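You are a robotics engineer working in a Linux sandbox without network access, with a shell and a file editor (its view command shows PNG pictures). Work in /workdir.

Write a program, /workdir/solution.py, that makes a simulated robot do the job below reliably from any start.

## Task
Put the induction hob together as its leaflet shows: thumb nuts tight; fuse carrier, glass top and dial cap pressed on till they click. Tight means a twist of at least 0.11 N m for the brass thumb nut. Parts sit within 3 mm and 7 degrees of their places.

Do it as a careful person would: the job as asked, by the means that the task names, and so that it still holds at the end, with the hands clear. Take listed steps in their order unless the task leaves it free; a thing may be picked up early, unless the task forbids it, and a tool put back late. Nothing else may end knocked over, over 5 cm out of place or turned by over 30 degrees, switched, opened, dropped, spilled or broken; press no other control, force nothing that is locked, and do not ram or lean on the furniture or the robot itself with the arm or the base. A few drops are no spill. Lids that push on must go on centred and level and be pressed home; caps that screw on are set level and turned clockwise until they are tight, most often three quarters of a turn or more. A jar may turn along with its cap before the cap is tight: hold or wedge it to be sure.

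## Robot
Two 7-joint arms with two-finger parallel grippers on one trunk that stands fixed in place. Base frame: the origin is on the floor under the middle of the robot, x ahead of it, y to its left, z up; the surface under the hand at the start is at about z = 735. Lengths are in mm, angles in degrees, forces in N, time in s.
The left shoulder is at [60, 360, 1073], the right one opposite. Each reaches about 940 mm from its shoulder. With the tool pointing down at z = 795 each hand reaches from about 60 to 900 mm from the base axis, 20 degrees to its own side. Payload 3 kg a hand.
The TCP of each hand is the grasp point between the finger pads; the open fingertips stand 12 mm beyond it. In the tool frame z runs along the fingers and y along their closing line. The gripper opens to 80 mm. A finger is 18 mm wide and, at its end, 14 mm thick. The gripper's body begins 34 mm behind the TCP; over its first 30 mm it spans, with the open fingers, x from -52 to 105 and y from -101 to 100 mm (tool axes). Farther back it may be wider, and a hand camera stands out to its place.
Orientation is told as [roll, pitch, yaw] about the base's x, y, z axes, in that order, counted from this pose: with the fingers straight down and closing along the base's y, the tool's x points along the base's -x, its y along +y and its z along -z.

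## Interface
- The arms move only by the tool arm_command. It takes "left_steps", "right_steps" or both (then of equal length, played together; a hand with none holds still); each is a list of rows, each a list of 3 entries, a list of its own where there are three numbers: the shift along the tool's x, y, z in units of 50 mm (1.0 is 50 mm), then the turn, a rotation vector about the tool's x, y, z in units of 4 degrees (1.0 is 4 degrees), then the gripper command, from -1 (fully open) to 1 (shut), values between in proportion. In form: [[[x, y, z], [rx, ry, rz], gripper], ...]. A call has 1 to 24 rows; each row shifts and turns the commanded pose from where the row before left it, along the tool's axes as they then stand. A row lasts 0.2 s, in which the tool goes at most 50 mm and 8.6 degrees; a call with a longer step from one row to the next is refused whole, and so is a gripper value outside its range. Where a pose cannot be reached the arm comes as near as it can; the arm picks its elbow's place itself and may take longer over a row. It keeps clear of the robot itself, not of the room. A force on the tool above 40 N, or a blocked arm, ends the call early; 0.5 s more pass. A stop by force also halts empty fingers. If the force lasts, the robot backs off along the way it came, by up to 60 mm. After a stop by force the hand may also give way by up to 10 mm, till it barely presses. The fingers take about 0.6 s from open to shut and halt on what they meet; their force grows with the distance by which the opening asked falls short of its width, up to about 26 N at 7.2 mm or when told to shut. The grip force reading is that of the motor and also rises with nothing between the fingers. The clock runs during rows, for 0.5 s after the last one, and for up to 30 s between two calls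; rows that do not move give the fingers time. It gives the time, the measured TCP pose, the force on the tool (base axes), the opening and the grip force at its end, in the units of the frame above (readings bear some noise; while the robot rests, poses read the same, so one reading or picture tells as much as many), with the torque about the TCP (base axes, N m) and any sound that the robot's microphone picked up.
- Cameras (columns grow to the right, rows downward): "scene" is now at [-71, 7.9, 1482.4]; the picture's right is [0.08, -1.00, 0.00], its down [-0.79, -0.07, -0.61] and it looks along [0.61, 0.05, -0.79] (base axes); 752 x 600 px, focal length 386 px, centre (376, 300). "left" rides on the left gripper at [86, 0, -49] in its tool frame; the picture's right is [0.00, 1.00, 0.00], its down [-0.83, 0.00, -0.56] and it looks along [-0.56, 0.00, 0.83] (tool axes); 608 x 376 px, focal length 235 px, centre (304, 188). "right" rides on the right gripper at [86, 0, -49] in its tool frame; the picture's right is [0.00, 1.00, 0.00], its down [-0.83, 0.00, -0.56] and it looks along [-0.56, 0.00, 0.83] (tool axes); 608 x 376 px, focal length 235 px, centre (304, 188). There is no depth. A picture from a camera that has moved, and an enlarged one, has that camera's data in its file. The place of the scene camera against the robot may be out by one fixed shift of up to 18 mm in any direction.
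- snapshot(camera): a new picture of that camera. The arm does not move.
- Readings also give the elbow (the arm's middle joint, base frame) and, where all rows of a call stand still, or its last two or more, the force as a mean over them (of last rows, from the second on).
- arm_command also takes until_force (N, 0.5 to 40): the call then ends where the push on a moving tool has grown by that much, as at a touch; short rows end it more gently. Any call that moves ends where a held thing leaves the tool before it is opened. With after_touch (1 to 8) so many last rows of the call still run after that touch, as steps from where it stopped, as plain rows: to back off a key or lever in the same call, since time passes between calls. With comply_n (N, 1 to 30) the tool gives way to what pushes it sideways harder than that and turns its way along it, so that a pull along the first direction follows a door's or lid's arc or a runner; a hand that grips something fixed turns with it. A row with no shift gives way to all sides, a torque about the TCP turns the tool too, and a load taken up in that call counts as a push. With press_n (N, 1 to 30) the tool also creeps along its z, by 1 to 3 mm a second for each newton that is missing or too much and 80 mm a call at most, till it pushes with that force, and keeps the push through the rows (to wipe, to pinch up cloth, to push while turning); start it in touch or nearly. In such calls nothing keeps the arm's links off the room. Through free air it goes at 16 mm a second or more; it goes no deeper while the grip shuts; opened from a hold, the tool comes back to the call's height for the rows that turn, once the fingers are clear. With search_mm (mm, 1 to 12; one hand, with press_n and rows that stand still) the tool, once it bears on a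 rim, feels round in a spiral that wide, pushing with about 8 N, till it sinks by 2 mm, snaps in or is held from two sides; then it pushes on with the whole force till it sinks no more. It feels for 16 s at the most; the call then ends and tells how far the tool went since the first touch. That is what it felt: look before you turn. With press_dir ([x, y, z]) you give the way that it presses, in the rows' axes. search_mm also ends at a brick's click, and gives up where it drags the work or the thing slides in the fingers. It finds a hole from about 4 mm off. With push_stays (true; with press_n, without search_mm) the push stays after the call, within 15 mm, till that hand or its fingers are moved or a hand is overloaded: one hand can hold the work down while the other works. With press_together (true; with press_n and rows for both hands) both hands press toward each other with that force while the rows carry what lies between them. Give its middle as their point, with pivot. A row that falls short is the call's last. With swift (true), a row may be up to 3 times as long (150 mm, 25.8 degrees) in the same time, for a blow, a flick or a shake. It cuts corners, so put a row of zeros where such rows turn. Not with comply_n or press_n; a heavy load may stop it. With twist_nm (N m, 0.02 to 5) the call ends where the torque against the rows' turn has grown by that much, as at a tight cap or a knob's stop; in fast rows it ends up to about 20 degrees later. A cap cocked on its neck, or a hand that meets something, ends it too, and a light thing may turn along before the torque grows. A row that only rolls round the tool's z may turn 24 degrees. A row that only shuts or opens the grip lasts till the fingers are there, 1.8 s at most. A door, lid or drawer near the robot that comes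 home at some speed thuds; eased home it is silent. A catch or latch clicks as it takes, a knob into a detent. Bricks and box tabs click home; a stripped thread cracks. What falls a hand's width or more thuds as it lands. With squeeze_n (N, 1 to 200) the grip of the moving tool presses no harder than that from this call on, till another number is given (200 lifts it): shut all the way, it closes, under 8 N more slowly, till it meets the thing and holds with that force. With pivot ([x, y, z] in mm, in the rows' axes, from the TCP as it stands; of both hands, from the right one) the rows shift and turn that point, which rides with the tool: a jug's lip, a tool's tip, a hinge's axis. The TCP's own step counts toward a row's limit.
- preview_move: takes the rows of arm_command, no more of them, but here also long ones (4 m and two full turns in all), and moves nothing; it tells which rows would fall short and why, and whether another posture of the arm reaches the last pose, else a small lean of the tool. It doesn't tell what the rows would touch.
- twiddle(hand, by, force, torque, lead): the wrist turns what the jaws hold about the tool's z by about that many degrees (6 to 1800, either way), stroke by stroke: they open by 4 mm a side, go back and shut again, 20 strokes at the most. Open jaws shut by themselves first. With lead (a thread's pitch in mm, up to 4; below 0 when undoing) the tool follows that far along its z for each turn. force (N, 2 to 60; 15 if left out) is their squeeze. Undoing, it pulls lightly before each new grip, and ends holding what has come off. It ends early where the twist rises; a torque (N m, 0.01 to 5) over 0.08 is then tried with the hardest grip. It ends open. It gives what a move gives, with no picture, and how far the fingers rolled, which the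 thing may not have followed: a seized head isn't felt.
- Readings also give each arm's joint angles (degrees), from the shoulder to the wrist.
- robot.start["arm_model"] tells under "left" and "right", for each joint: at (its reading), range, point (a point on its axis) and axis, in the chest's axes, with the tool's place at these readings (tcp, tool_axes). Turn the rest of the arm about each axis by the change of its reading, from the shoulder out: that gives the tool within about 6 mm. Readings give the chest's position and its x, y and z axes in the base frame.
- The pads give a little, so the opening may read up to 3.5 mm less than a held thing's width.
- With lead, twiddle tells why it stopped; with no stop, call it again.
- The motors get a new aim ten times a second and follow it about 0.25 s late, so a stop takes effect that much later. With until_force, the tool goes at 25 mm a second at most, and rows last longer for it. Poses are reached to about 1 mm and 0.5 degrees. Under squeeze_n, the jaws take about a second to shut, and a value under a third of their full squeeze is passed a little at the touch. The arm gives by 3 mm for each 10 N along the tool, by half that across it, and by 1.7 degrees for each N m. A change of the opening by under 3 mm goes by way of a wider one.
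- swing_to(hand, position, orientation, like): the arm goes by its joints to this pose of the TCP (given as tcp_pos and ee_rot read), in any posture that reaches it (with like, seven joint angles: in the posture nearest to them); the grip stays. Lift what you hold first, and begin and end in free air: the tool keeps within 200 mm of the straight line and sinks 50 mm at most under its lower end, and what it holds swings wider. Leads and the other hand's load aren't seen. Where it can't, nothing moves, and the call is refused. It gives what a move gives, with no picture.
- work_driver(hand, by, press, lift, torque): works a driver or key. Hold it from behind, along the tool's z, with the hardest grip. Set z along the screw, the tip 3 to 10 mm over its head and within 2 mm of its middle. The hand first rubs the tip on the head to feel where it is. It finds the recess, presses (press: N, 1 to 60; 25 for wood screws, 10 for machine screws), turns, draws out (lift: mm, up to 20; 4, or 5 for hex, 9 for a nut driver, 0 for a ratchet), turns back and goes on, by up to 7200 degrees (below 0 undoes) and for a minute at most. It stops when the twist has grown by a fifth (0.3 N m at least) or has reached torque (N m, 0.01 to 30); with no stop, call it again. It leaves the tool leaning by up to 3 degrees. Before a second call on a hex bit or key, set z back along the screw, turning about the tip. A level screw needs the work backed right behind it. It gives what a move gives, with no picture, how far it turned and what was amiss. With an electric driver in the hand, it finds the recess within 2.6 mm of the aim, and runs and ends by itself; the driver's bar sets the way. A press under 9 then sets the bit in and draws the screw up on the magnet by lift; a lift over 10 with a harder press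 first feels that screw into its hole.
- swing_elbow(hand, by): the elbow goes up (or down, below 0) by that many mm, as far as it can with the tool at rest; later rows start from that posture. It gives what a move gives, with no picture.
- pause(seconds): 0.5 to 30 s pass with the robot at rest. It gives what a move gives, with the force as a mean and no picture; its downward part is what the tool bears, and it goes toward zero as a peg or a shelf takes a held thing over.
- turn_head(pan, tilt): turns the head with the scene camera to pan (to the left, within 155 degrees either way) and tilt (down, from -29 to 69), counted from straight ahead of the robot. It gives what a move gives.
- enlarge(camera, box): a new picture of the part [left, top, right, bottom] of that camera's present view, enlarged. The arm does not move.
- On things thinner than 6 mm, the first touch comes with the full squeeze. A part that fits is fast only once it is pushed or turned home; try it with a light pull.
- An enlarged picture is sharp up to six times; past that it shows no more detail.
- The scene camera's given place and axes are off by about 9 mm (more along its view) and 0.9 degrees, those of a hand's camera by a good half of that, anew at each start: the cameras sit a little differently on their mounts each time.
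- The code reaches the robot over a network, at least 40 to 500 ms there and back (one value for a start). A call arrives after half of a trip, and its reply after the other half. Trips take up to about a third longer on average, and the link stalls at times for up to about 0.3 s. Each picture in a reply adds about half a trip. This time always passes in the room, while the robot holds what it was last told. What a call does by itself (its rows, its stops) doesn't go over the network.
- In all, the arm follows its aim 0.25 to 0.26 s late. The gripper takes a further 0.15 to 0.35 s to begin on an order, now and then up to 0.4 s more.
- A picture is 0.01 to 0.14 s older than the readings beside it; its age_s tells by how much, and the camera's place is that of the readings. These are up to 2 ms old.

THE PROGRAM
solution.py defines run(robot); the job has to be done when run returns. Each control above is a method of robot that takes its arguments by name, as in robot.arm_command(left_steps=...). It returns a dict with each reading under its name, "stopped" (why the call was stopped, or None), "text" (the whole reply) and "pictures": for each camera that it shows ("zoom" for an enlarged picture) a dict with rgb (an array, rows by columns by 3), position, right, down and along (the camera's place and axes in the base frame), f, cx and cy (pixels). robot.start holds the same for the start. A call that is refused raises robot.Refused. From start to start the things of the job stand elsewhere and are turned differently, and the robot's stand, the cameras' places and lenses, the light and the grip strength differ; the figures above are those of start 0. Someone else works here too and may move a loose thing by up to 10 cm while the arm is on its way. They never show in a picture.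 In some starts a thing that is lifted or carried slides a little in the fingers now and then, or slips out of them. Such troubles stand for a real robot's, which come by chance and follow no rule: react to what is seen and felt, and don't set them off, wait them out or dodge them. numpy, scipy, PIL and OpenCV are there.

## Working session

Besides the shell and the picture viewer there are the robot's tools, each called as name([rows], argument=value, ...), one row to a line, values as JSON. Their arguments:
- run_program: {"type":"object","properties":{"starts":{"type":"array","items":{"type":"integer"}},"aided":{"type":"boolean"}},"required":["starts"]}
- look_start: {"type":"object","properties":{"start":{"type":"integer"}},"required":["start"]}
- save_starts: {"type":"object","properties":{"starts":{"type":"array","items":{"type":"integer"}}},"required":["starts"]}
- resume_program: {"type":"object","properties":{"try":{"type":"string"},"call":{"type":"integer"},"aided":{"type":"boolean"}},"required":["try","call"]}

Start 0 reads:
clock: 0.0
left_tcp_pos: [511.2, 385.4, 1073.9]
left_ee_rot: [0.0, 0.0, 0.0]
left_force: [0.4, 0.5, -0.3]
left_wrist_torque: [-0.05, 0.03, 0.0]
left_gripper_width: 80.0
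left_grasp_force: 0.0
left_joint angles: [-3.4, -16.5, 0.1, 136.2, 0.0, 60.3, -3.3]
left_elbow: [51.6, 359.9, 1396.5]
right_tcp_pos: [587.4, -163.4, 1035.8]
right_ee_rot: [0.0, 0.0, 0.0]
right_force: [-0.1, -0.2, 0.4]
right_wrist_torque: [0.01, 0.0, 0.01]
right_gripper_width: 80.0
right_grasp_force: 0.0
right_joint angles: [15.6, 4.6, 5.0, 118.2, -0.5, 57.2, 20.8]
right_elbow: [160.0, -323.0, 1380.0]
chest position: [-0.0, -0.1, 1073.0]
chest axes: [[1.0, 0.0, 0.0], [0.0, 1.0, 0.0], [0.0, 0.0, 1.0]]
head pan, tilt: [4.8, 52.5]
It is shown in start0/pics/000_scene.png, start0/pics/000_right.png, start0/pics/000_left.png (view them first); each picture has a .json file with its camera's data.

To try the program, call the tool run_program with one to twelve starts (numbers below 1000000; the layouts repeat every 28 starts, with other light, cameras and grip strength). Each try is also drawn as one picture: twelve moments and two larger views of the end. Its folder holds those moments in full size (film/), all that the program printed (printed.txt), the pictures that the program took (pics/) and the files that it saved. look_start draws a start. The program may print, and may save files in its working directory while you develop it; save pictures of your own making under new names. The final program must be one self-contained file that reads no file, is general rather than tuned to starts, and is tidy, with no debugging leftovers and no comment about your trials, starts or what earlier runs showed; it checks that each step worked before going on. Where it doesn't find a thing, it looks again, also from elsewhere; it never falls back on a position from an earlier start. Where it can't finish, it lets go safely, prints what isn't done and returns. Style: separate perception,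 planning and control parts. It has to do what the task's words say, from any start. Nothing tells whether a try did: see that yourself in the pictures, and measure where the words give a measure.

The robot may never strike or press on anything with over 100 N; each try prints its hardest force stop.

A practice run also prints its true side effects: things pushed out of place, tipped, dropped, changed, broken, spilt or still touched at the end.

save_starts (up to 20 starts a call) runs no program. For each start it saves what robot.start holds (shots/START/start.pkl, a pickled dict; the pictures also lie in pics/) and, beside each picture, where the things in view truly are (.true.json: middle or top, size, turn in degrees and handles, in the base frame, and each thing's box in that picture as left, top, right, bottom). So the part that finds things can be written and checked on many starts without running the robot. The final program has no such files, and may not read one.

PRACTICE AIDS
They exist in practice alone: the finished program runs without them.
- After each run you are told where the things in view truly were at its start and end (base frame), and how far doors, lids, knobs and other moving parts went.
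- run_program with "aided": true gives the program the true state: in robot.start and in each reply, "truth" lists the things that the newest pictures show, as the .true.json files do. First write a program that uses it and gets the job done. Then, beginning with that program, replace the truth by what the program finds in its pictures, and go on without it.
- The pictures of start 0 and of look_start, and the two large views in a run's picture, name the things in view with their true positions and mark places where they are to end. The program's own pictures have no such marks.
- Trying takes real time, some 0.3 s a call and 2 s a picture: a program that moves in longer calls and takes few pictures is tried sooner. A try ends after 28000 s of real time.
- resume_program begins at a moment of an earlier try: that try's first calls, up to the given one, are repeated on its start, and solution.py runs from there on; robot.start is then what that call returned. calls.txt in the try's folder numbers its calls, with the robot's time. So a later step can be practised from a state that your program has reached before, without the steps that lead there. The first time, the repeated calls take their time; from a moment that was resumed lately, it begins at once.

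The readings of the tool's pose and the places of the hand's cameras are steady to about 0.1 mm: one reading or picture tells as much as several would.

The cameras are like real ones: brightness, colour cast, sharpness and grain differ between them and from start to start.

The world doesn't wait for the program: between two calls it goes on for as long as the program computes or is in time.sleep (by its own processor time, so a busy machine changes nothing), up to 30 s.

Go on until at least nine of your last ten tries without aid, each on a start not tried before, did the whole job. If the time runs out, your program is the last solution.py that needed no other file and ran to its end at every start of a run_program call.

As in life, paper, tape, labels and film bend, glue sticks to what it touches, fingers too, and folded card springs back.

```bash
cd /workdir; ls -laR . | head -50; cat start0/pics/*.json; nproc; free -g; python3 -c "import cv2, scipy, numpy; print(cv2.__version__, scipy.__version__, numpy.__version__)"; pip list 2>/dev/null
```

```text
.:
total 16
drwxr-xr-x  4 agent agent 4096 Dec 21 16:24 .
drwxr-xr-x 22 root  root  4096 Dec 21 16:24 ..
drwxr-xr-x  2 agent agent 4096 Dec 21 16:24 pics
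drwxr-xr-x  3 agent agent 4096 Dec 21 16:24 start0

./pics:
total 8
drwxr-xr-x 2 agent agent 4096 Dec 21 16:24 .
drwxr-xr-x 4 agent agent 4096 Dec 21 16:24 ..

./start0:
total 12
drwxr-xr-x 3 agent agent 4096 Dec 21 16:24 .
drwxr-xr-x 4 agent agent 4096 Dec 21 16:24 ..
drwxr-xr-x 2 agent agent 4096 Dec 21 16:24 pics

./start0/pics:
total 1232
drwxr-xr-x 2 agent agent   4096 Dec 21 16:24 .
drwxr-xr-x 3 agent agent   4096 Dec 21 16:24 ..
-rw-r--r-- 1 agent agent    190 Jan  1  1970 000_left.json
-rw-r--r-- 1 agent agent 320070 Jan  1  1970 000_left.png
-rw-r--r-- 1 agent agent    192 Jan  1  1970 000_right.json
-rw-r--r-- 1 agent agent 318407 Jan  1  1970 000_right.png
-rw-r--r-- 1 agent agent    193 Jan  1  1970 000_scene.json
-rw-r--r-- 1 agent agent 595543 Jan  1  1970 000_scene.png
{"position": [425.8, 385.4, 1123.1], "right": [0.0002, 1.0, 0.0002], "down": [0.8271, -0.0003, 0.562], "along": [0.562, 0.0001, -0.8271], "f": 234.7, "cx": 304.0, "cy": 188.0, "age_s": 0.12}{"position": [501.6, -163.4, 1086.0], "right": [-0.0003, 1.0, 0.0003], "down": [0.8271, -0.0, 0.5622], "along": [0.5622, 0.0004, -0.8271], "f": 234.7, "cx": 304.0, "cy": 188.0, "age_s": 0.096}{"position": [-71.0, 7.9, 1482.4], "right": [0.084, -0.9965, 0.0], "down": [-0.7907, -0.0667, -0.6086], "along": [0.6065, 0.0511, -0.7935], "f": 386.1, "cx": 376.0, "cy": 300.0, "age_s": 0.093}2
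               total        used        free      shared  buff/cache   available
Mem:               3           0           3           0           0           3
Swap:              0           0           0
4.12.0 1.16.1 2.3.5
```

View /workdir/start0/pics/000_scene.png

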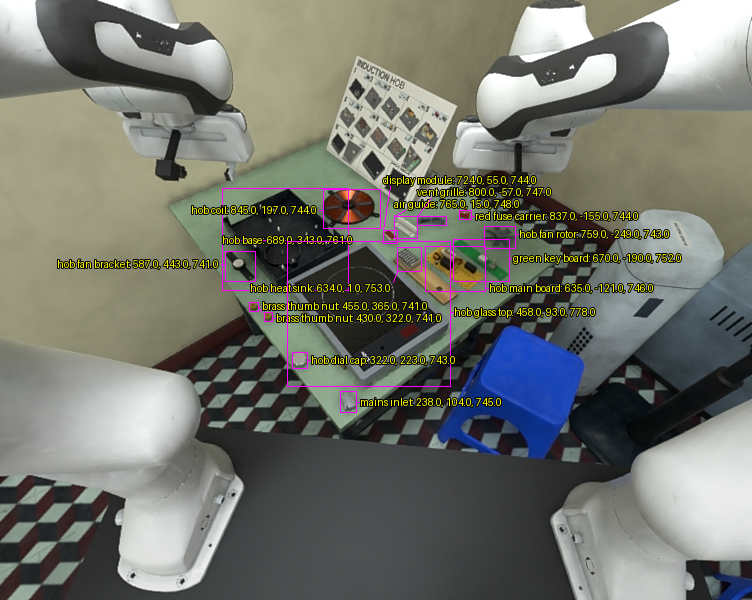

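View /workdir/start0/pics/000_right.png

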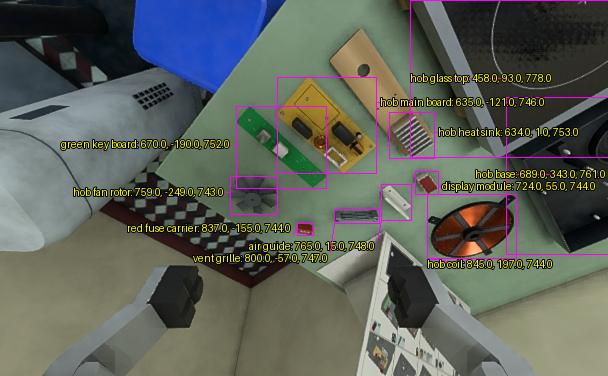

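View /workdir/start0/pics/000_left.png

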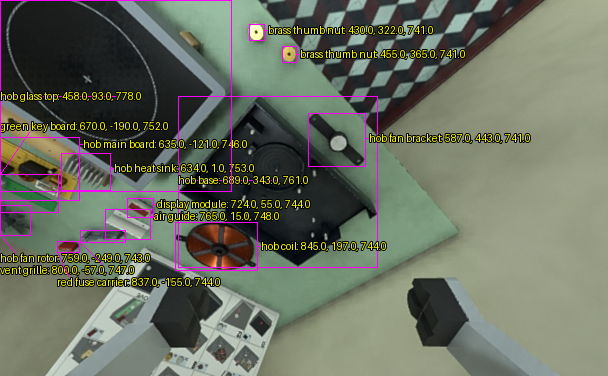

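save_starts(starts=[0,1,2,3,4,5,6,7,8,9,10,11,12,13,14,15,16,17,18,19])

```text
shots/0: start.pkl, pics/000_scene.true.json, pics/000_right.true.json, pics/000_left.true.json
shots/1: start.pkl, pics/000_scene.true.json, pics/000_right.true.json, pics/000_left.true.json
shots/2: start.pkl, pics/000_scene.true.json, pics/000_right.true.json, pics/000_left.true.json
shots/3: start.pkl, pics/000_scene.true.json, pics/000_right.true.json, pics/000_left.true.json
shots/4: start.pkl, pics/000_scene.true.json, pics/000_right.true.json, pics/000_left.true.json
shots/5: start.pkl, pics/000_scene.true.json, pics/000_right.true.json, pics/000_left.true.json
shots/6: start.pkl, pics/000_scene.true.json, pics/000_right.true.json, pics/000_left.true.json
shots/7: start.pkl, pics/000_scene.true.json, pics/000_right.true.json, pics/000_left.true.json
shots/8: start.pkl, pics/000_scene.true.json, pics/000_right.true.json, pics/000_left.true.json
shots/9: start.pkl, pics/000_scene.true.json, pics/000_right.true.json, pics/000_left.true.json
shots/10: start.pkl, pics/000_scene.true.json, pics/000_right.true.json, pics/000_left.true.json
shots/11: start.pkl, pics/000_scene.true.json, pics/000_right.true.json, pics/000_left.true.json
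shots/12: start.pkl, pics/000_scene.true.json, pics/000_right.true.json, pics/000_left.true.json
shots/13: start.pkl, pics/000_scene.true.json, pics/000_right.true.json, pics/000_left.true.json
shots/14: start.pkl, pics/000_scene.true.json, pics/000_right.true.json, pics/000_left.true.json
shots/15: start.pkl, pics/000_scene.true.json, pics/000_right.true.json, pics/000_left.true.json
shots/16: start.pkl, pics/000_scene.true.json, pics/000_right.true.json, pics/000_left.true.json
shots/17: start.pkl, pics/000_scene.true.json, pics/000_right.true.json, pics/000_left.true.json
shots/18: start.pkl, pics/000_scene.true.json, pics/000_right.true.json, pics/000_left.true.json
shots/19: start.pkl, pics/000_scene.true.json, pics/000_right.true.json, pics/000_left.true.json
```

save_starts(starts=[20,21,22,23,24,25,26,27,28,29,30,31])

```text
shots/20: start.pkl, pics/000_scene.true.json, pics/000_right.true.json, pics/000_left.true.json
shots/21: start.pkl, pics/000_scene.true.json, pics/000_right.true.json, pics/000_left.true.json
shots/22: start.pkl, pics/000_scene.true.json, pics/000_right.true.json, pics/000_left.true.json
shots/23: start.pkl, pics/000_scene.true.json, pics/000_right.true.json, pics/000_left.true.json
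shots/24: start.pkl, pics/000_scene.true.json, pics/000_right.true.json, pics/000_left.true.json
shots/25: start.pkl, pics/000_scene.true.json, pics/000_right.true.json, pics/000_left.true.json
shots/26: start.pkl, pics/000_scene.true.json, pics/000_right.true.json, pics/000_left.true.json
shots/27: start.pkl, pics/000_scene.true.json, pics/000_right.true.json, pics/000_left.true.json
shots/28: start.pkl, pics/000_scene.true.json, pics/000_right.true.json, pics/000_left.true.json
shots/29: start.pkl, pics/000_scene.true.json, pics/000_right.true.json, pics/000_left.true.json
shots/30: start.pkl, pics/000_scene.true.json, pics/000_right.true.json, pics/000_left.true.json
shots/31: start.pkl, pics/000_scene.true.json, pics/000_right.true.json, pics/000_left.true.json
```

```bash
cd /workdir; ls shots/0 shots/0/pics; cat shots/0/pics/000_scene.true.json; echo; python3 -c "
import pickle
d=pickle.load(open('shots/0/start.pkl','rb'))
for k,v in d.items():
    if k=='pictures':
        for c,p in v.items(): print(c,{a:(b.shape if hasattr(b,'shape') and a=='rgb' else b) for a,b in p.items()})
    else: print(k,repr(v))
"
```

```text
shots/0:
pics
start.pkl

shots/0/pics:
000_left.json
000_left.png
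000_left.true.json
000_right.json
000_right.png
000_right.true.json
000_scene.json
000_scene.png
000_scene.true.json
{"time_s": 0.0, "things": [{"name": "hob base", "centre": [689.0, 343.0, 761.0], "size": [292.0, 216.0, 52.0], "yaw": -135.0, "tilt": 0, "foot_top_z": [735.0, 787.0], "box": [222, 188, 348, 290]}, {"name": "hob fan rotor", "centre": [759.0, -249.0, 743.0], "size": [84.0, 86.0, 16.0], "yaw": 5.0, "tilt": 0, "foot_top_z": [735.0, 751.0], "box": [484, 226, 515, 248]}, {"name": "hob fan bracket", "centre": [587.0, 443.0, 741.0], "size": [126.0, 34.0, 12.0], "yaw": -133.0, "tilt": 0, "foot_top_z": [735.0, 747.0], "box": [225, 251, 255, 281]}, {"name": "air guide", "centre": [765.0, 15.0, 748.0], "size": [72.0, 18.0, 27.0], "yaw": -132.0, "tilt": 0, "foot_top_z": [735.0, 762.0], "box": [394, 216, 417, 238]}, {"name": "hob main board", "centre": [635.0, -121.0, 746.0], "size": [150.0, 70.0, 23.0], "yaw": -132.0, "tilt": 0, "foot_top_z": [735.0, 758.0], "box": [425, 246, 485, 291]}, {"name": "hob heat sink", "centre": [634.0, 1.0, 753.0], "size": [56.0, 34.0, 27.0], "yaw": -136.0, "tilt": 0, "foot_top_z": [739.0, 767.0], "box": [397, 247, 421, 271]}, {"name": "mains inlet", "centre": [238.0, 104.0, 745.0], "size": [33.0, 23.0, 20.0], "yaw": 27.0, "tilt": 0, "foot_top_z": [735.0, 755.0], "box": [340, 391, 356, 412]}, {"name": "vent grille", "centre": [800.0, -57.0, 747.0], "size": [12.0, 80.0, 24.0], "yaw": -177.0, "tilt": 0, "foot_top_z": [735.0, 759.0], "box": [417, 216, 446, 225]}, {"name": "hob coil", "centre": [845.0, 197.0, 744.0], "size": [196.0, 176.0, 17.0], "yaw": -134.0, "tilt": 0, "foot_top_z": [735.0, 752.0], "box": [323, 189, 380, 228]}, {"name": "green key board", "centre": [670.0, -190.0, 752.0], "size": [34.0, 170.0, 35.0], "yaw": -45.0, "tilt": 0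, "foot_top_z": [735.0, 770.0], "box": [453, 239, 509, 281]}, {"name": "display module", "centre": [724.0, 55.0, 744.0], "size": [20.0, 38.0, 18.0], "yaw": 133.0, "tilt": 0, "foot_top_z": [735.0, 752.0], "box": [383, 230, 397, 243]}, {"name": "red fuse carrier", "centre": [837.0, -155.0, 744.0], "size": [30.0, 12.0, 19.0], "yaw": 79.0, "tilt": 0, "foot_top_z": [735.0, 754.0], "box": [459, 210, 471, 219]}, {"name": "brass thumb nut", "centre": [430.0, 322.0, 741.0], "size": [18.0, 18.0, 12.0], "yaw": -18.0, "tilt": 0, "foot_top_z": [735.0, 747.0], "box": [264, 312, 272, 321]}, {"name": "brass thumb nut", "centre": [455.0, 365.0, 741.0], "size": [18.0, 18.0, 12.0], "yaw": 101.0, "tilt": 0, "foot_top_z": [735.0, 747.0], "box": [249, 302, 258, 311]}, {"name": "hob glass top", "centre": [458.0, 93.0, 778.0], "size": [312.0, 236.0, 31.0], "yaw": -138.0, "tilt": 0, "foot_top_z": [763.0, 794.0], "box": [287, 241, 450, 386]}, {"name": "hob dial cap", "centre": [322.0, 223.0, 743.0], "size": [32.0, 32.0, 16.0], "yaw": -46.0, "tilt": 0, "foot_top_z": [735.0, 751.0], "box": [292, 352, 307, 368]}]}
stopped None
text 'clock: 0.0\nleft_tcp_pos: [511.2, 385.4, 1073.9]\nleft_ee_rot: [0.0, 0.0, 0.0]\nleft_force: [0.4, 0.5, -0.3]\nleft_wrist_torque: [-0.05, 0.03, 0.0]\nleft_gripper_width: 80.0\nleft_grasp_force: 0.0\nleft_joint angles: [-3.4, -16.5, 0.1, 136.2, 0.0, 60.3, -3.3]\nleft_elbow: [51.6, 359.9, 1396.5]\nright_tcp_pos: [587.4, -163.4, 1035.8]\nright_ee_rot: [0.0, 0.0, 0.0]\nright_force: [-0.1, -0.2, 0.4]\nright_wrist_torque: [0.01, 0.0, 0.01]\nright_gripper_width: 80.0\nright_grasp_force: 0.0\nright_joint angles: [15.6, 4.6, 5.0, 118.2, -0.5, 57.2, 20.8]\nright_elbow: [160.0, -323.0, 1380.0]\nchest position: [-0.0, -0.1, 1073.0]\nchest axes: [[1.0, 0.0, 0.0], [0.0, 1.0, 0.0], [0.0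, 0.0, 1.0]]\nhead pan, tilt: [4.8, 52.5]'
clock 0.0
left_tcp_pos [511.2, 385.4, 1073.9]
left_ee_rot [0.0, 0.0, 0.0]
left_force [0.4, 0.5, -0.3]
left_wrist_torque [-0.05, 0.03, 0.0]
left_gripper_width 80.0
left_grasp_force 0.0
left_joint angles [-3.4, -16.5, 0.1, 136.2, 0.0, 60.3, -3.3]
left_elbow [51.6, 359.9, 1396.5]
right_tcp_pos [587.4, -163.4, 1035.8]
right_ee_rot [0.0, 0.0, 0.0]
right_force [-0.1, -0.2, 0.4]
right_wrist_torque [0.01, 0.0, 0.01]
right_gripper_width 80.0
right_grasp_force 0.0
right_joint angles [15.6, 4.6, 5.0, 118.2, -0.5, 57.2, 20.8]
right_elbow [160.0, -323.0, 1380.0]
chest position [-0.0, -0.1, 1073.0]
chest axes [[1.0, 0.0, 0.0], [0.0, 1.0, 0.0], [0.0, 0.0, 1.0]]
head pan, tilt [4.8, 52.5]
scene {'position': array([ -71. ,    7.9, 1482.4]), 'right': array([ 0.084 , -0.9965,  0.    ]), 'down': array([-0.7907, -0.0667, -0.6086]), 'along': array([ 0.6065,  0.0511, -0.7935]), 'f': 386.1, 'cx': 376.0, 'cy': 300.0, 'age_s': 0.093, 'rgb': (600, 752, 3)}
right {'position': array([ 501.6, -163.4, 1086. ]), 'right': array([-3.e-04,  1.e+00,  3.e-04]), 'down': array([ 0.8271, -0.    ,  0.5622]), 'along': array([ 5.622e-01,  4.000e-04, -8.271e-01]), 'f': 234.7, 'cx': 304.0, 'cy': 188.0, 'age_s': 0.096, 'rgb': (376, 608, 3)}
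left {'position': array([ 425.8,  385.4, 1123.1]), 'right': array([2.e-04, 1.e+00, 2.e-04]), 'down': array([ 8.271e-01, -3.000e-04,  5.620e-01]), 'along': array([ 5.620e-01,  1.000e-04, -8.271e-01]), 'f': 234.7, 'cx': 304.0, 'cy': 188.0, 'age_s': 0.12, 'rgb': (376, 608, 3)}
arm_model {'left': {'at': [-3.35, -16.47, 0.1, 136.17, 0.03, 60.3, -3.27], 'range': [[-164.0, 164.0], [-99.0, 99.0], [-164.0, 164.0], [6.0, 174.0], [-164.0, 164.0], [-33.0, 179.0], [-209.0, 119.0]], 'point': [[60.0, 360.0, 0.0], [60.0, 360.0, 0.0], [-29.4, 354.8, 303.0], [49.6, 359.2, 326.4], [423.4, 380.6, 207.8], [423.4, 380.6, 207.8], [511.2, 385.6, 100.8]], 'axis': [[0.0, 0.0, -1.0], [-0.0585, 0.9983, 0.0], [0.283, 0.0166, -0.959], [-0.0568, 0.9984, 0.0005], [-0.8672, -0.0496, 0.4955], [-0.0571, 0.9984, 0.0], [0.0001, 0.0, 1.0]], 'slides': [False, False, False, False, False, False, False], 'tcp': [511.2, 385.6, 0.8], 'tool_axes': [[-1.0, 0.0001, 0.0001], [0.0001, 1.0, 0.0], [-0.0001, 0.0, -1.0]]}, 'right': {'at': [15.6, 4.58, 4.95, 118.22, -0.47, 57.21, 20.79], 'range': [[-164.0, 164.0], [-99.0, 99.0], [-164.0, 164.0], [6.0, 174.0], [-164.0, 164.0], [-33.0, 179.0], [-209.0, 119.0]], 'point': [[60.0, -360.0, 0.0], [60.0, -360.0, 0.0], [84.3, -353.2, 315.0], [161.3, -324.3, 308.4], [505.1, -194.5, 169.8], [505.1, -194.5, 169.8], [587.4, -163.3, 62.8]], 'axis': [[0.0, 0.0, 1.0], [-0.2689, 0.9632, 0.0], [0.077, 0.0215, 0.9968], [-0.3508, 0.9364, 0.0069], [0.7859, 0.2984, -0.5415], [-0.3549, 0.9349, 0.0], [0.0001, 0.0001, -1.0]], 'slides': [False, False, False, False, False, False, False], 'tcp': [587.4, -163.3, -37.2], 'tool_axes': [[-1.0, -0.0001, -0.0001], [-0.0001, 1.0, 0.0001], [0.0001, 0.0001, -1.0]]}}
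```

```bash
cd /workdir; mkdir -p tmp; python3 -c "
import cv2, numpy as np
for g in range(4):
    ims=[]
    for s in range(g*8,g*8+8):
        im=cv2.imread(f'shots/{s}/pics/000_scene.png')[30:450,130:630].copy()
        cv2.putText(im,str(s),(5,25),0,0.9,(0,255,255),2)
        ims.append(im)
    cv2.imwrite(f'tmp/m{g}.png',np.vstack([np.hstack(ims[:4]),np.hstack(ims[4:])]))
import json
for s in range(32):
    t=json.load(open(f'shots/{s}/pics/000_scene.true.json'))['things']
    print(s,len(t),' | '.join(f\"{x['name'].split()[-1][:5]} {x['centre'][0]:.0f},{x['centre'][1]:.0f},{x['foot_top_z'][0]:.0f},{x['yaw']:.0f}\" for x in t if x['name'] in ('hob base','hob glass top','hob coil','hob heat sink')))
"
```

```text
0 16 base 689,343,735,-135 | sink 634,1,739,-136 | coil 845,197,735,-134 | top 458,93,763,-138
1 16 base 830,5,735,-180 | sink 336,-242,735,95 | coil 838,-218,735,-180
2 16 base 834,-304,735,-180 | sink 430,-774,735,178 | coil 833,-518,735,-178 | top 502,-320,763,-180
3 16 base 823,0,735,178 | sink 605,-180,741,124 | coil 838,-218,735,-180 | top 502,-20,763,-180
4 16 base 724,306,735,-134 | sink 677,-16,739,-135 | coil 888,155,735,-135 | top 493,33,763,-137
5 16 base 742,314,735,-135 | sink 744,-339,735,1 | coil 888,155,735,-135 | top 511,58,763,-135
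6 16 base 689,343,735,-135 | sink 691,-273,735,123 | coil 859,195,735,-131 | top 459,93,763,-134
7 16 base 684,351,735,-130 | sink 844,-155,735,-103 | coil 859,202,735,-134
8 16 base 771,421,735,-133 | sink 712,90,739,-135 | coil 928,263,735,-134 | top 540,149,763,-136
9 16 base 812,-44,735,-180 | sink 514,-251,739,174 | coil 846,-264,735,176 | top 452,-70,763,-180
10 16 base 725,449,735,-135 | sink 728,80,735,-154 | coil 906,304,735,-138 | top 500,186,763,-136
11 16 base 742,313,735,-136 | sink 877,-114,735,-54 | coil 920,186,735,-136
12 16 base 709,314,735,-136 | sink 709,-37,730,51 | coil 912,182,735,-140
13 16 base 787,-48,735,-179 | sink 504,-236,739,179 | coil 825,-278,735,180
14 16 base 761,405,735,-134 | sink 656,36,739,-137 | coil 888,226,735,-135 | top 511,129,763,-135
15 16 base 738,310,735,-134 | sink 677,-16,739,-135 | coil 888,155,735,-135
16 16 base 757,343,735,-131 | sink 677,-16,739,-135 | coil 888,155,735,-135
17 16 base 697,343,735,-132 | sink 826,-201,735,172 | coil 869,203,735,-137 | top 451,93,763,-137
18 16 base 739,389,735,-135 | sink 762,-221,735,141 | coil 930,253,735,50 | top 490,108,763,-133
19 16 base 712,288,735,-133 | sink 671,-6,739,-133 | coil 888,155,735,-135
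20 16 base 689,343,735,-135 | sink 739,174,735,-122 | coil 916,248,735,39
21 16 base 722,298,735,-132 | sink 750,-280,735,92 | coil 888,155,735,-135
22 16 base 737,317,735,-135 | sink 664,-28,739,-134 | coil 900,166,735,-134 | top 492,39,763,-136
23 16 base 725,378,735,-135 | sink 676,50,739,-136 | coil 923,266,735,41 | top 489,116,763,-134
24 16 base 725,308,735,-135 | sink 657,-25,739,-139 | coil 909,168,735,-127 | top 475,51,763,-137
25 16 base 763,480,735,-133 | sink 686,127,739,-137 | coil 930,321,735,-134 | top 492,181,763,-133
26 16 base 731,306,735,-133 | sink 747,-65,735,-144 | coil 918,181,735,46 | top 511,58,763,-135
27 16 base 733,310,735,-133 | sink 871,-135,735,-65 | coil 901,164,735,-133
28 16 base 689,343,735,-135 | sink 634,0,739,-136 | coil 845,197,735,-134 | top 458,93,763,-138
29 16 base 830,5,735,-180 | sink 336,-242,735,95 | coil 838,-218,735,-180
30 16 base 834,-304,735,-180 | sink 430,-774,735,178 | coil 833,-518,735,-178 | top 502,-320,763,-180
31 16 base 823,-1,735,178 | sink 603,-181,741,124 | coil 838,-218,735,-180 | top 502,-20,763,-180
```

View /workdir/tmp/m0.png

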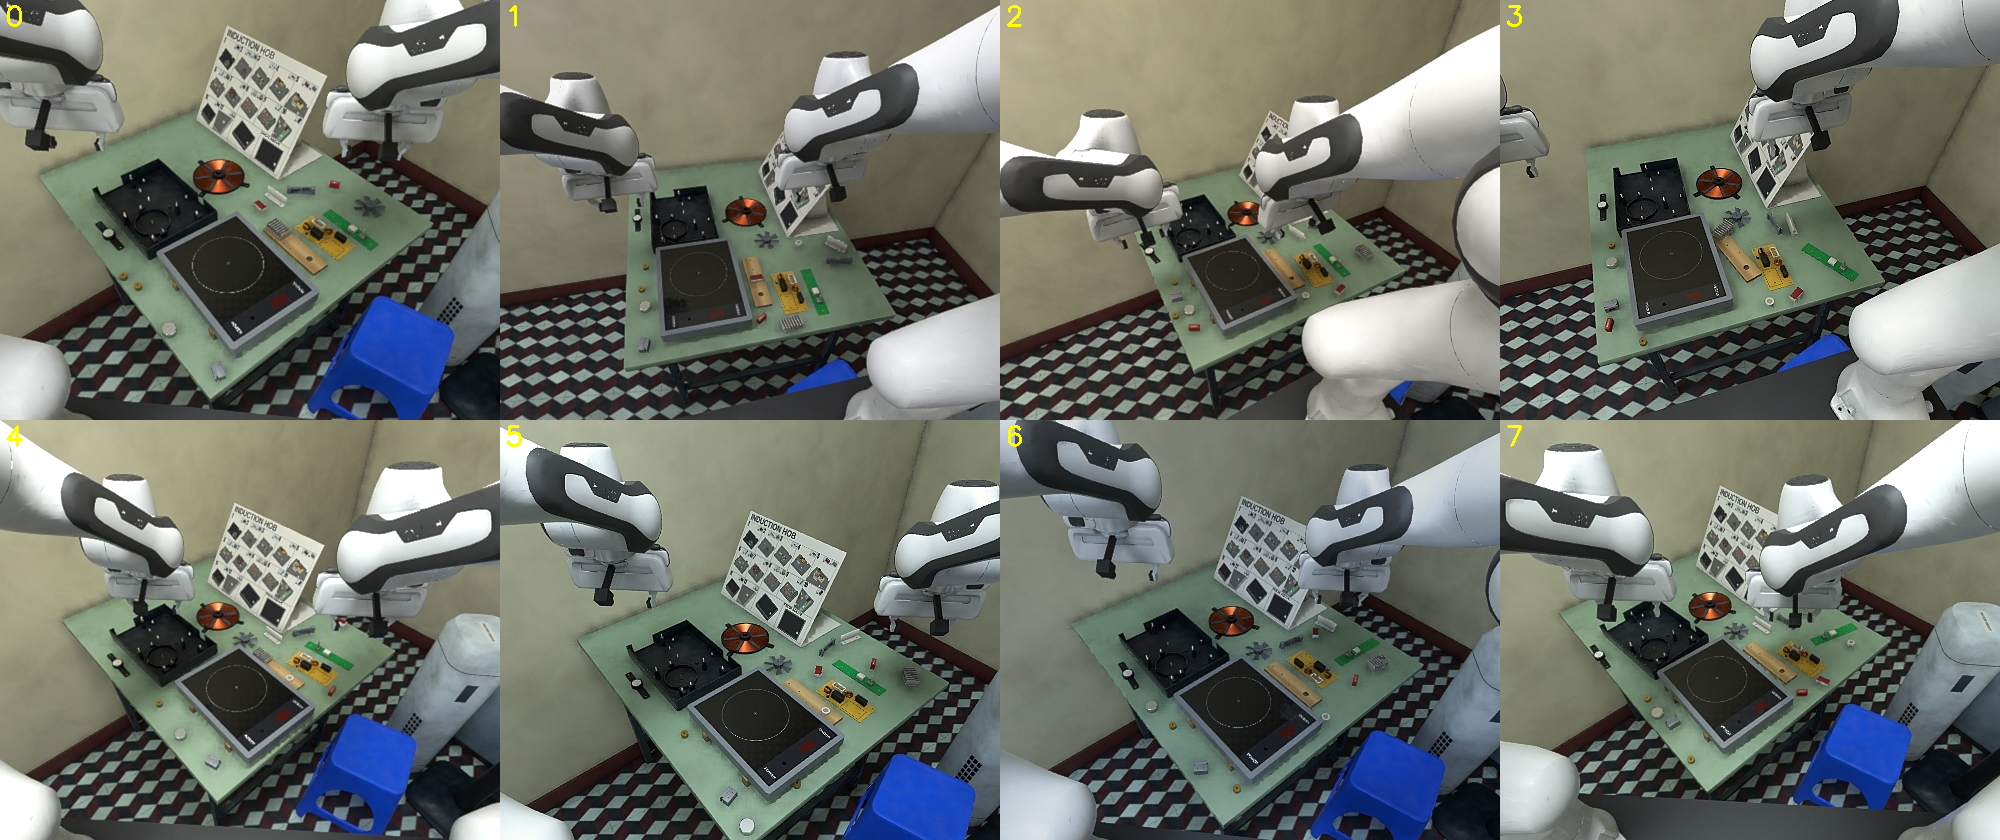

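```bash
cd /workdir; python3 -c "
import json, collections
names=collections.defaultdict(list)
for s in range(28):
    t=json.load(open(f'shots/{s}/pics/000_scene.true.json'))['things']
    for x in t: names[x['name']].append((s,x))
for n,l in names.items():
    print(n,len(l),set(tuple(x['size']) for s,x in l), 'tilt',[(s,x['tilt']) for s,x in l if x['tilt']], 'foot',[(s,x['foot_top_z'][0]) for s,x in l if x['foot_top_z'][0] not in (735,763)], set(k for s,x in l for k in x)-{'name','centre','size','yaw','tilt','foot_top_z','box'})
"
cat > solution.py <<'E'
import numpy as np, cv2
def run(robot):
    for i,b in enumerate([[320,50,400,130],[385,70,465,150],[320,115,400,195],[375,130,455,210],[315,50,475,210]]):
        r=robot.enlarge(camera="scene",box=b)
        print(r['text'], r['pictures']['zoom']['rgb'].shape,{k:v for k,v in r['pictures']['zoom'].items() if k!='rgb'})
E
```

```text
hob base 28 {(292.0, 216.0, 52.0)} tilt [] foot [] set()
hob fan rotor 28 {(84.0, 86.0, 16.0)} tilt [] foot [] set()
hob fan bracket 28 {(126.0, 34.0, 12.0)} tilt [] foot [] set()
air guide 28 {(72.0, 18.0, 27.0)} tilt [] foot [] set()
hob main board 28 {(150.0, 70.0, 23.0)} tilt [] foot [] set()
hob heat sink 28 {(56.0, 34.0, 27.0)} tilt [(3, 3), (12, 20)] foot [(0, 739.0), (3, 741.0), (4, 739.0), (8, 739.0), (9, 739.0), (12, 730.0), (13, 739.0), (14, 739.0), (15, 739.0), (16, 739.0), (19, 739.0), (22, 739.0), (23, 739.0), (24, 739.0), (25, 739.0)] set()
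mains inlet 25 {(33.0, 23.0, 20.0)} tilt [] foot [] set()
vent grille 28 {(12.0, 80.0, 24.0)} tilt [] foot [] set()
hob coil 28 {(196.0, 176.0, 17.0)} tilt [] foot [] set()
green key board 28 {(34.0, 170.0, 35.0)} tilt [] foot [] set()
display module 27 {(20.0, 38.0, 18.0)} tilt [(16, 31)] foot [(1, 739.0), (8, 739.0), (10, 739.0), (16, 730.0), (17, 739.0)] set()
red fuse carrier 28 {(30.0, 12.0, 19.0)} tilt [] foot [] set()
brass thumb nut 71 {(18.0, 18.0, 12.0)} tilt [] foot [] set()
hob glass top 17 {(312.0, 236.0, 31.0)} tilt [] foot [] set()
hob dial cap 4 {(32.0, 32.0, 16.0)} tilt [] foot [] set()
heat sensor 24 {(22.0, 22.0, 17.0)} tilt [] foot [(4, 736.0), (5, 736.0), (17, 736.0)] set()
```

run_program(starts=[0])

```text
start 0: the program ran to its end; ended at 1 s after 5 calls; force stops 0; side effects: none; picture: runs/003_start0/film.png
truly, at the start (base frame, mm): hob base middle [689.0, 343.0, 761.0], turned -135.0 degrees; hob fan rotor middle [759.0, -249.0, 743.0], turned 5.0 degrees; hob fan bracket middle [587.0, 443.0, 741.0], turned -133.0 degrees; air guide middle [765.0, 15.0, 748.0], turned -132.0 degrees; hob main board middle [635.0, -121.0, 746.0], turned -132.0 degrees; hob heat sink middle [634.0, 1.0, 753.0], turned -136.0 degrees; mains inlet middle [238.0, 104.0, 745.0], turned 27.0 degrees; vent grille middle [800.0, -57.0, 747.0], turned -177.0 degrees; hob coil middle [845.0, 197.0, 744.0], turned -134.0 degrees; green key board middle [670.0, -190.0, 752.0], turned -45.0 degrees; display module middle [724.0, 55.0, 744.0], turned 133.0 degrees; red fuse carrier middle [837.0, -155.0, 744.0], turned 79.0 degrees; brass thumb nut middle [430.0, 322.0, 741.0], turned -18.0 degrees; brass thumb nut middle [455.0, 365.0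, 741.0], turned 101.0 degrees; hob glass top middle [458.0, 93.0, 778.0], turned -138.0 degrees; hob dial cap middle [322.0, 223.0, 743.0], turned -46.0 degrees
truly, at the end (base frame, mm): hob base middle [689.0, 343.0, 761.0], turned -135.0 degrees; hob fan rotor middle [759.0, -249.0, 743.0], turned 5.0 degrees; hob fan bracket middle [587.0, 443.0, 741.0], turned -133.0 degrees; air guide middle [765.0, 15.0, 748.0], turned -132.0 degrees; hob main board middle [635.0, -121.0, 746.0], turned -132.0 degrees; hob heat sink middle [634.0, 1.0, 753.0], turned -136.0 degrees; mains inlet middle [238.0, 104.0, 745.0], turned 27.0 degrees; vent grille middle [800.0, -57.0, 747.0], turned -177.0 degrees; hob coil middle [845.0, 197.0, 744.0], turned -134.0 degrees; green key board middle [670.0, -190.0, 752.0], turned -45.0 degrees; display module middle [724.0, 55.0, 744.0], turned 133.0 degrees; red fuse carrier middle [837.0, -155.0, 744.0], turned 79.0 degrees; brass thumb nut middle [430.0, 322.0, 741.0], turned -18.0 degrees; brass thumb nut middle [455.0, 365.0, 741.0], turned 101.0 degrees; hob glass top middle [458.0, 93.0, 778.0], turned -138.0 degrees; hob dial cap middle [322.0, 223.0, 743.0], turned -46.0 degrees
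7.50 times; it has an f, cx and cy of its own (600, 752, 3) {'position': array([ -71. ,    7.9, 1482.4]), 'right': array([ 0.084 , -0.9965,  0.    ]), 'down': array([-0.7907, -0.0667, -0.6086]), 'along': array([ 0.6065,  0.0511, -0.7935]), 'f': 2895.7, 'cx': 496.0, 'cy': 1875.0, 'age_s': 0.103}
7.50 times; it has an f, cx and cy of its own (600, 752, 3) {'position': array([ -71. ,    7.9, 1482.4]), 'right': array([ 0.084 , -0.9965,  0.    ]), 'down': array([-0.7907, -0.0667, -0.6086]), 'along': array([ 0.6065,  0.0511, -0.7935]), 'f': 2895.7, 'cx': 8.5, 'cy': 1725.0, 'age_s': 0.107}
7.50 times; it has an f, cx and cy of its own (600, 752, 3) {'position': array([ -71. ,    7.9, 1482.4]), 'right': array([ 0.084 , -0.9965,  0.    ]), 'down': array([-0.7907, -0.0667, -0.6086]), 'along': array([ 0.6065,  0.0511, -0.7935]), 'f': 2895.7, 'cx': 496.0, 'cy': 1387.5, 'age_s': 0.111}
7.50 times; it has an f, cx and cy of its own (600, 752, 3) {'position': array([ -71. ,    7.9, 1482.4]), 'right': array([ 0.084 , -0.9965,  0.    ]), 'down': array([-0.7907, -0.0667, -0.6086]), 'along': array([ 0.6065,  0.0511, -0.7935]), 'f': 2895.7, 'cx': 83.5, 'cy': 1275.0, 'age_s': 0.104}
3.75 times; it has an f, cx and cy of its own (600, 752, 3) {'position': array([ -71. ,    7.9, 1482.4]), 'right': array([ 0.084 , -0.9965,  0.    ]), 'down': array([-0.7907, -0.0667, -0.6086]), 'along': array([ 0.6065,  0.0511, -0.7935]), 'f': 1447.8, 'cx': 304.8, 'cy': 937.5, 'age_s': 0.115}
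```

```bash
cd /workdir; ls -R runs/003_start0 | head -50; cat runs/003_start0/calls.txt; ls runs
```

```text
runs/003_start0:
calls.txt
film
film.png
pics
printed.txt
solution.py

runs/003_start0/film:
00_0s.png
01_0s.png
02_0s.png
03_0s.png
04_0s.png
05_0s.png
06_1s.png
07_1s.png
08_1s.png
09_1s.png
10_1s.png
11_1s.png

runs/003_start0/pics:
000_left.json
000_left.png
000_right.json
000_right.png
000_scene.json
000_scene.png
001_zoom.json
001_zoom.png
002_zoom.json
002_zoom.png
003_zoom.json
003_zoom.png
004_zoom.json
004_zoom.png
005_zoom.json
005_zoom.png
1 0.1 s enlarge
2 0.3 s enlarge
3 0.5 s enlarge
4 0.6 s enlarge
5 0.8 s enlarge
003_start0
```

View /workdir/runs/003_start0/film.png

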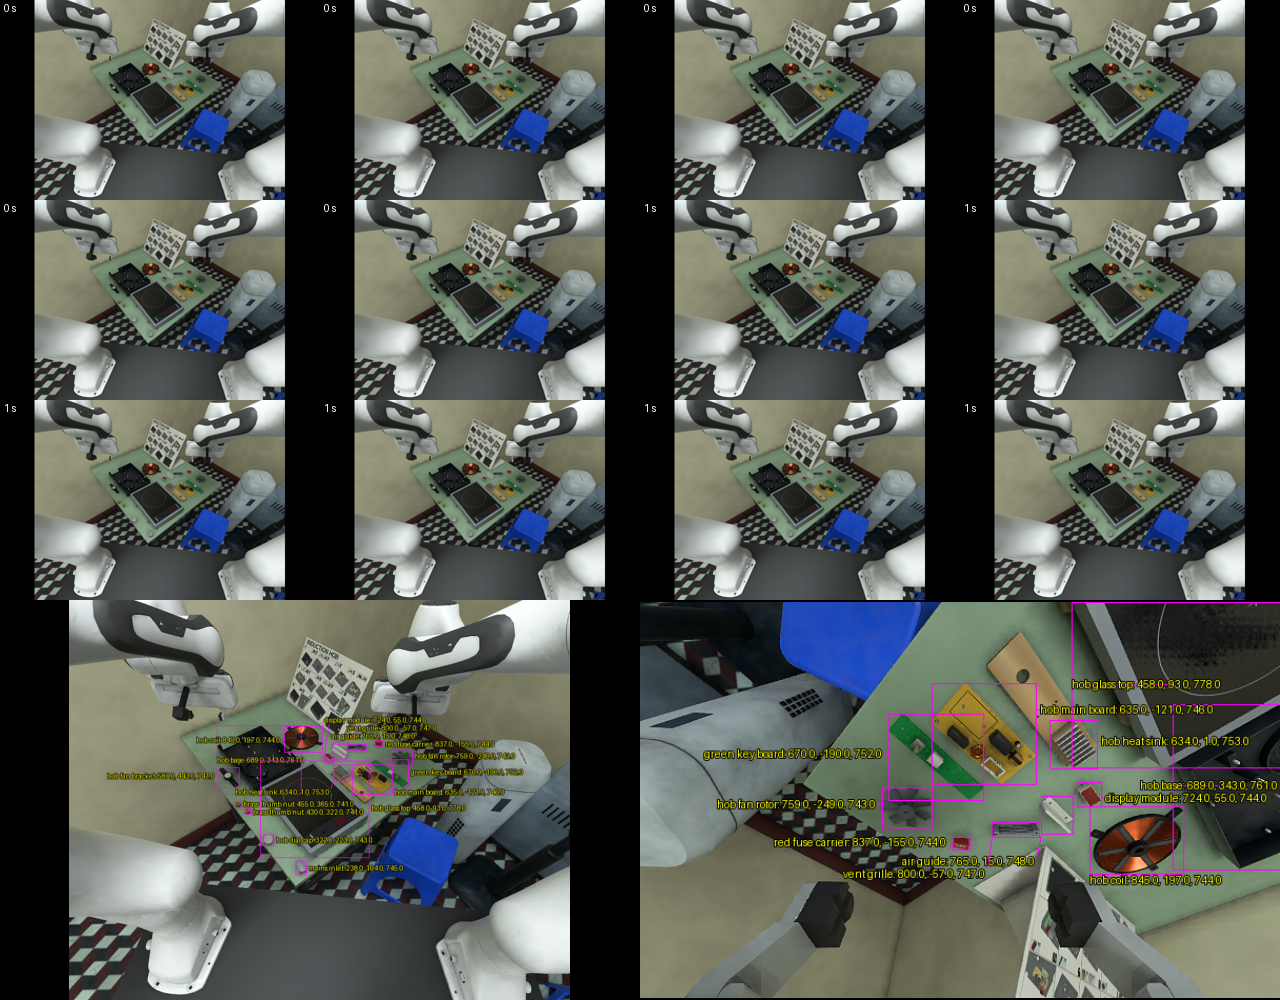

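View /workdir/runs/003_start0/pics/005_zoom.png

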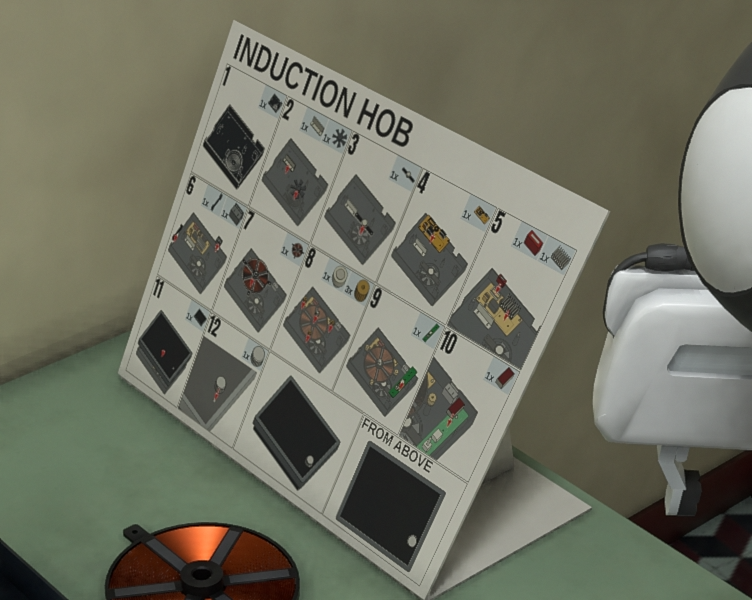

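```bash
cd /workdir; mkdir -p dev; cat > dev/lib0.py <<'E'
import numpy as np, cv2, time, pickle
from scipy.spatial.transform import Rotation as Rot
R0=np.diag([-1.,1.,-1.])
def rpy(r,p,y): return Rot.from_euler('xyz',[r,p,y],degrees=True).as_matrix()@R0
def to_rpy(R): return Rot.from_matrix(R@R0).as_euler('xyz',degrees=True)
CAMP=np.array([86.,0,-49]); CAMR=np.array([[0,1,0],[-.827,0,-.562],[-.562,0,.827]]).T
def ray(p,u,v):
    d=np.array(p['along'])+(u-p['cx'])/p['f']*np.array(p['right'])+(v-p['cy'])/p['f']*np.array(p['down']); return d/np.linalg.norm(d)
def hit(p,u,v,z):
    d=ray(p,u,v); o=np.array(p['position']); return o+d*(z-o[2])/d[2]
def proj(p,X):
    d=np.asarray(X,float)-p['position']; z=d@p['along']
    return np.stack([p['cx']+p['f']*(d@p['right'])/z,p['cy']+p['f']*(d@p['down'])/z],-1)
class Arm:
    def __init__(s,robot,side):
        s.r=robot; s.side=side; s.g=-1. if robot.start[side+'_gripper_width']>78 else 1.; s.upd(robot.start)
    def upd(s,o):
        s.o=o; s.p=np.array(o[s.side+'_tcp_pos'],float); s.R=rpy(*o[s.side+'_ee_rot']); return o
    def cmd(s,rows,**k):
        return s.upd(s.r.arm_command(**{s.side+'_steps':rows},**k))
    def rows(s,p,R,step=45,n=None):
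        p=np.asarray(p,float); rv=Rot.from_matrix(s.R.T@R).as_rotvec()
        n=n or max(1,int(np.ceil(max(np.linalg.norm(p-s.p)/step,np.degrees(np.linalg.norm(rv))/8.))))
        out=[]; Rc=s.R.copy()
        for i in range(n):
            out.append([list(Rc.T@(p-s.p)/n/50),list(np.degrees(rv)/n/4),s.g]); Rc=Rc@Rot.from_rotvec(rv/n).as_matrix()
        return out
    def go(s,p,R=None,step=45,**k):
        rows=s.rows(p,s.R if R is None else R,step)
        for i in range(0,len(rows),24): o=s.cmd(rows[i:i+24],**k)
        return o
    def grip(s,w,**k):
        s.g=float(np.clip(1-w/40,-1,1)); return s.cmd([[[0,0,0],[0,0,0],s.g]],**k)
def look_pose(cam,target,up=(0,0,1)):
    a=np.asarray(target,float)-cam; a/=np.linalg.norm(a)
    d=-np.asarray(up,float); d=d-a*(d@a); d/=np.linalg.norm(d); r=np.cross(d,a)
    R=np.array([r,d,a]).T@CAMR.T; R=Rot.from_matrix(R).as_matrix()
    return np.asarray(cam)-R@CAMP,R
E
python3 - <<'E'
import sys,json; sys.path.insert(0,'/workdir/dev')
from lib0 import *
p=json.load(open('/workdir/runs/003_start0/pics/005_zoom.json'))
a=hit(p,119,377,735);b=hit(p,428,600,735);print(a,b,np.linalg.norm(a-b))
e=(b-a)/np.linalg.norm(b-a)
for c,uv in((a,(234,21)),(b,(608,211))):
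    d=ray(p,*uv);o=np.array(p['position']);t=((c-o)@e)/(d@e);print(o+t*d)
E
```

```text
[1137.18066072  282.27762444  735.        ] [844.25042595 -12.91551274 735.        ] 415.8691028280596
[1243.11637306  177.15399798  995.99261452]
[ 948.14053327 -116.00921546  995.1157154 ]
```

```bash
cd /workdir; cat > dev/t1.py <<'E'
def run(robot):
    L=Arm(robot,'left')
    n=np.array([-.61,.61,.5]); c=np.array([1043,82,865.])
    p,R=look_pose(c+330*n+[0,0,60],c+[0,0,40],up=(0,0,-1))
    print(p,to_rpy(R))
    t=time.time(); o=L.go(p,R); print(o['text'],list(o['pictures']),time.time()-t)
    o=robot.snapshot(camera='left'); pic=o['pictures']['left']
    a=np.array([1137.,282,735]); e=np.array([-293.,-295,0]); u=np.array([105.,-105,260])
    for j in (0.78,0.47,0.16):
        for i in range(5):
            q=proj(pic,a+e*(i+.5)/5+u*j)
            z=robot.enlarge(camera='left',box=[int(q[0]-58),int(q[1]-36),int(q[0]+58),int(q[1]+36)])
    print(time.time()-t)
E
cat dev/lib0.py dev/t1.py > solution.py
```

```text
(no output)
```

run_program(starts=[0])

```text
start 0: the program ran to its end; ended at 5 s after 17 calls; force stops 0; side effects: none; picture: runs/004_start0/film.png
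truly, at the start (base frame, mm): hob base middle [689.0, 343.0, 761.0], turned -135.0 degrees; hob fan rotor middle [759.0, -249.0, 743.0], turned 5.0 degrees; hob fan bracket middle [587.0, 443.0, 741.0], turned -133.0 degrees; air guide middle [765.0, 15.0, 748.0], turned -132.0 degrees; hob main board middle [635.0, -121.0, 746.0], turned -132.0 degrees; hob heat sink middle [634.0, 1.0, 753.0], turned -136.0 degrees; mains inlet middle [238.0, 104.0, 745.0], turned 27.0 degrees; vent grille middle [800.0, -57.0, 747.0], turned -177.0 degrees; hob coil middle [845.0, 197.0, 744.0], turned -134.0 degrees; green key board middle [670.0, -190.0, 752.0], turned -45.0 degrees; display module middle [724.0, 55.0, 744.0], turned 133.0 degrees; red fuse carrier middle [837.0, -155.0, 744.0], turned 79.0 degrees; brass thumb nut middle [430.0, 322.0, 741.0], turned -18.0 degrees; brass thumb nut middle [455.0, 365.0, 741.0], turned 101.0 degrees; hob glass top middle [458.0, 93.0, 778.0], turned -138.0 degrees; hob dial cap middle [322.0, 223.0, 743.0], turned -46.0 degrees
truly, at the end (base frame, mm): hob base middle [689.0, 343.0, 761.0], turned -135.0 degrees; hob fan rotor middle [759.0, -249.0, 743.0], turned 5.0 degrees; hob fan bracket middle [587.0, 443.0, 741.0], turned -133.0 degrees; air guide middle [765.0, 15.0, 748.0], turned -132.0 degrees; hob main board middle [635.0, -121.0, 746.0], turned -132.0 degrees; hob heat sink middle [634.0, 1.0, 753.0], turned -136.0 degrees; mains inlet middle [238.0, 104.0, 745.0], turned 27.0 degrees; vent grille middle [800.0, -57.0, 747.0], turned -177.0 degrees; hob coil middle [845.0, 197.0, 744.0], turned -134.0 degrees; green key board middle [670.0, -190.0, 752.0], turned -45.0 degrees; display module middle [724.0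, 55.0, 744.0], turned 133.0 degrees; red fuse carrier middle [837.0, -155.0, 744.0], turned 79.0 degrees; brass thumb nut middle [430.0, 322.0, 741.0], turned -18.0 degrees; brass thumb nut middle [455.0, 365.0, 741.0], turned 101.0 degrees; hob glass top middle [458.0, 93.0, 778.0], turned -138.0 degrees; hob dial cap middle [322.0, 223.0, 743.0], turned -46.0 degrees
[ 911.18391016  213.81608984 1078.12681766] [ 9.54166404e-15 -2.27835411e+01 -4.50000000e+01]
clock: 3.0
left_tcp_pos: [894.0, 222.5, 1076.9]
left_ee_rot: [-0.5, -21.9, -43.0]
left_force: [0.7, 0.8, -0.4]
left_wrist_torque: [0.0, 0.02, 0.03]
left_gripper_width: 80.0
left_grasp_force: 0.1
left_joint angles: [4.5, 63.0, 7.9, 24.6, 6.3, 75.1, -36.8]
left_elbow: [376.3, 321.5, 1142.8]
left hand out of reach, approached as far as the arm can: row 10 (row 10: the arm is stretched; short by 20.0 mm and 2.0 degrees)
right_tcp_pos: [587.5, -163.6, 1035.9]
right_ee_rot: [0.0, 0.0, 0.0]
right_force: [0.4, -0.1, -0.2]
right_wrist_torque: [0.0, 0.02, 0.01]
right_gripper_width: 80.0
right_grasp_force: 0.2
right_joint angles: [15.6, 4.6, 5.0, 118.2, -0.5, 57.2, 20.8]
right_elbow: [160.0, -323.0, 1380.0]
left joints allow a turn about the tool's z of: [170.0, -160.0]
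chest position: [0.1, -0.2, 1073.0]
chest axes: [[1.0, -0.0001, -0.0001], [0.0001, 1.0, 0.0001], [0.0001, -0.0001, 1.0]]
head pan, tilt: [4.8, 52.5] [] 2.190384864807129
10.98377013206482
```

```bash
cd /workdir; ls runs/004_start0/pics/*.png | tr '\n' ' '; python3 -c "
import cv2,numpy as np,glob
f=sorted(glob.glob('runs/004_start0/pics/*zoom.png'))
ims=[cv2.imread(x) for x in f]; print(ims[0].shape)
ims=[cv2.resize(cv2.rotate(i,cv2.ROTATE_180)[:,60:-60],None,fx=1.35,fy=1.35,interpolation=cv2.INTER_CUBIC) for i in ims]
o=[ims[i] for i in range(15)]
cv2.imwrite('tmp/l1.png',np.vstack([np.hstack(o[:3]),np.hstack(o[3:6])]))
cv2.imwrite('tmp/l2.png',np.vstack([np.hstack(o[6:9]),np.hstack(o[9:12])]))
"
```

```text
runs/004_start0/pics/000_left.png runs/004_start0/pics/000_right.png runs/004_start0/pics/000_scene.png runs/004_start0/pics/002_left.png runs/004_start0/pics/003_zoom.png runs/004_start0/pics/004_zoom.png runs/004_start0/pics/005_zoom.png runs/004_start0/pics/006_zoom.png runs/004_start0/pics/007_zoom.png runs/004_start0/pics/008_zoom.png runs/004_start0/pics/009_zoom.png runs/004_start0/pics/010_zoom.png runs/004_start0/pics/011_zoom.png runs/004_start0/pics/012_zoom.png runs/004_start0/pics/013_zoom.png runs/004_start0/pics/014_zoom.png runs/004_start0/pics/015_zoom.png runs/004_start0/pics/017_zoom.png runs/004_start0/pics/018_zoom.png (376, 608, 3)
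```

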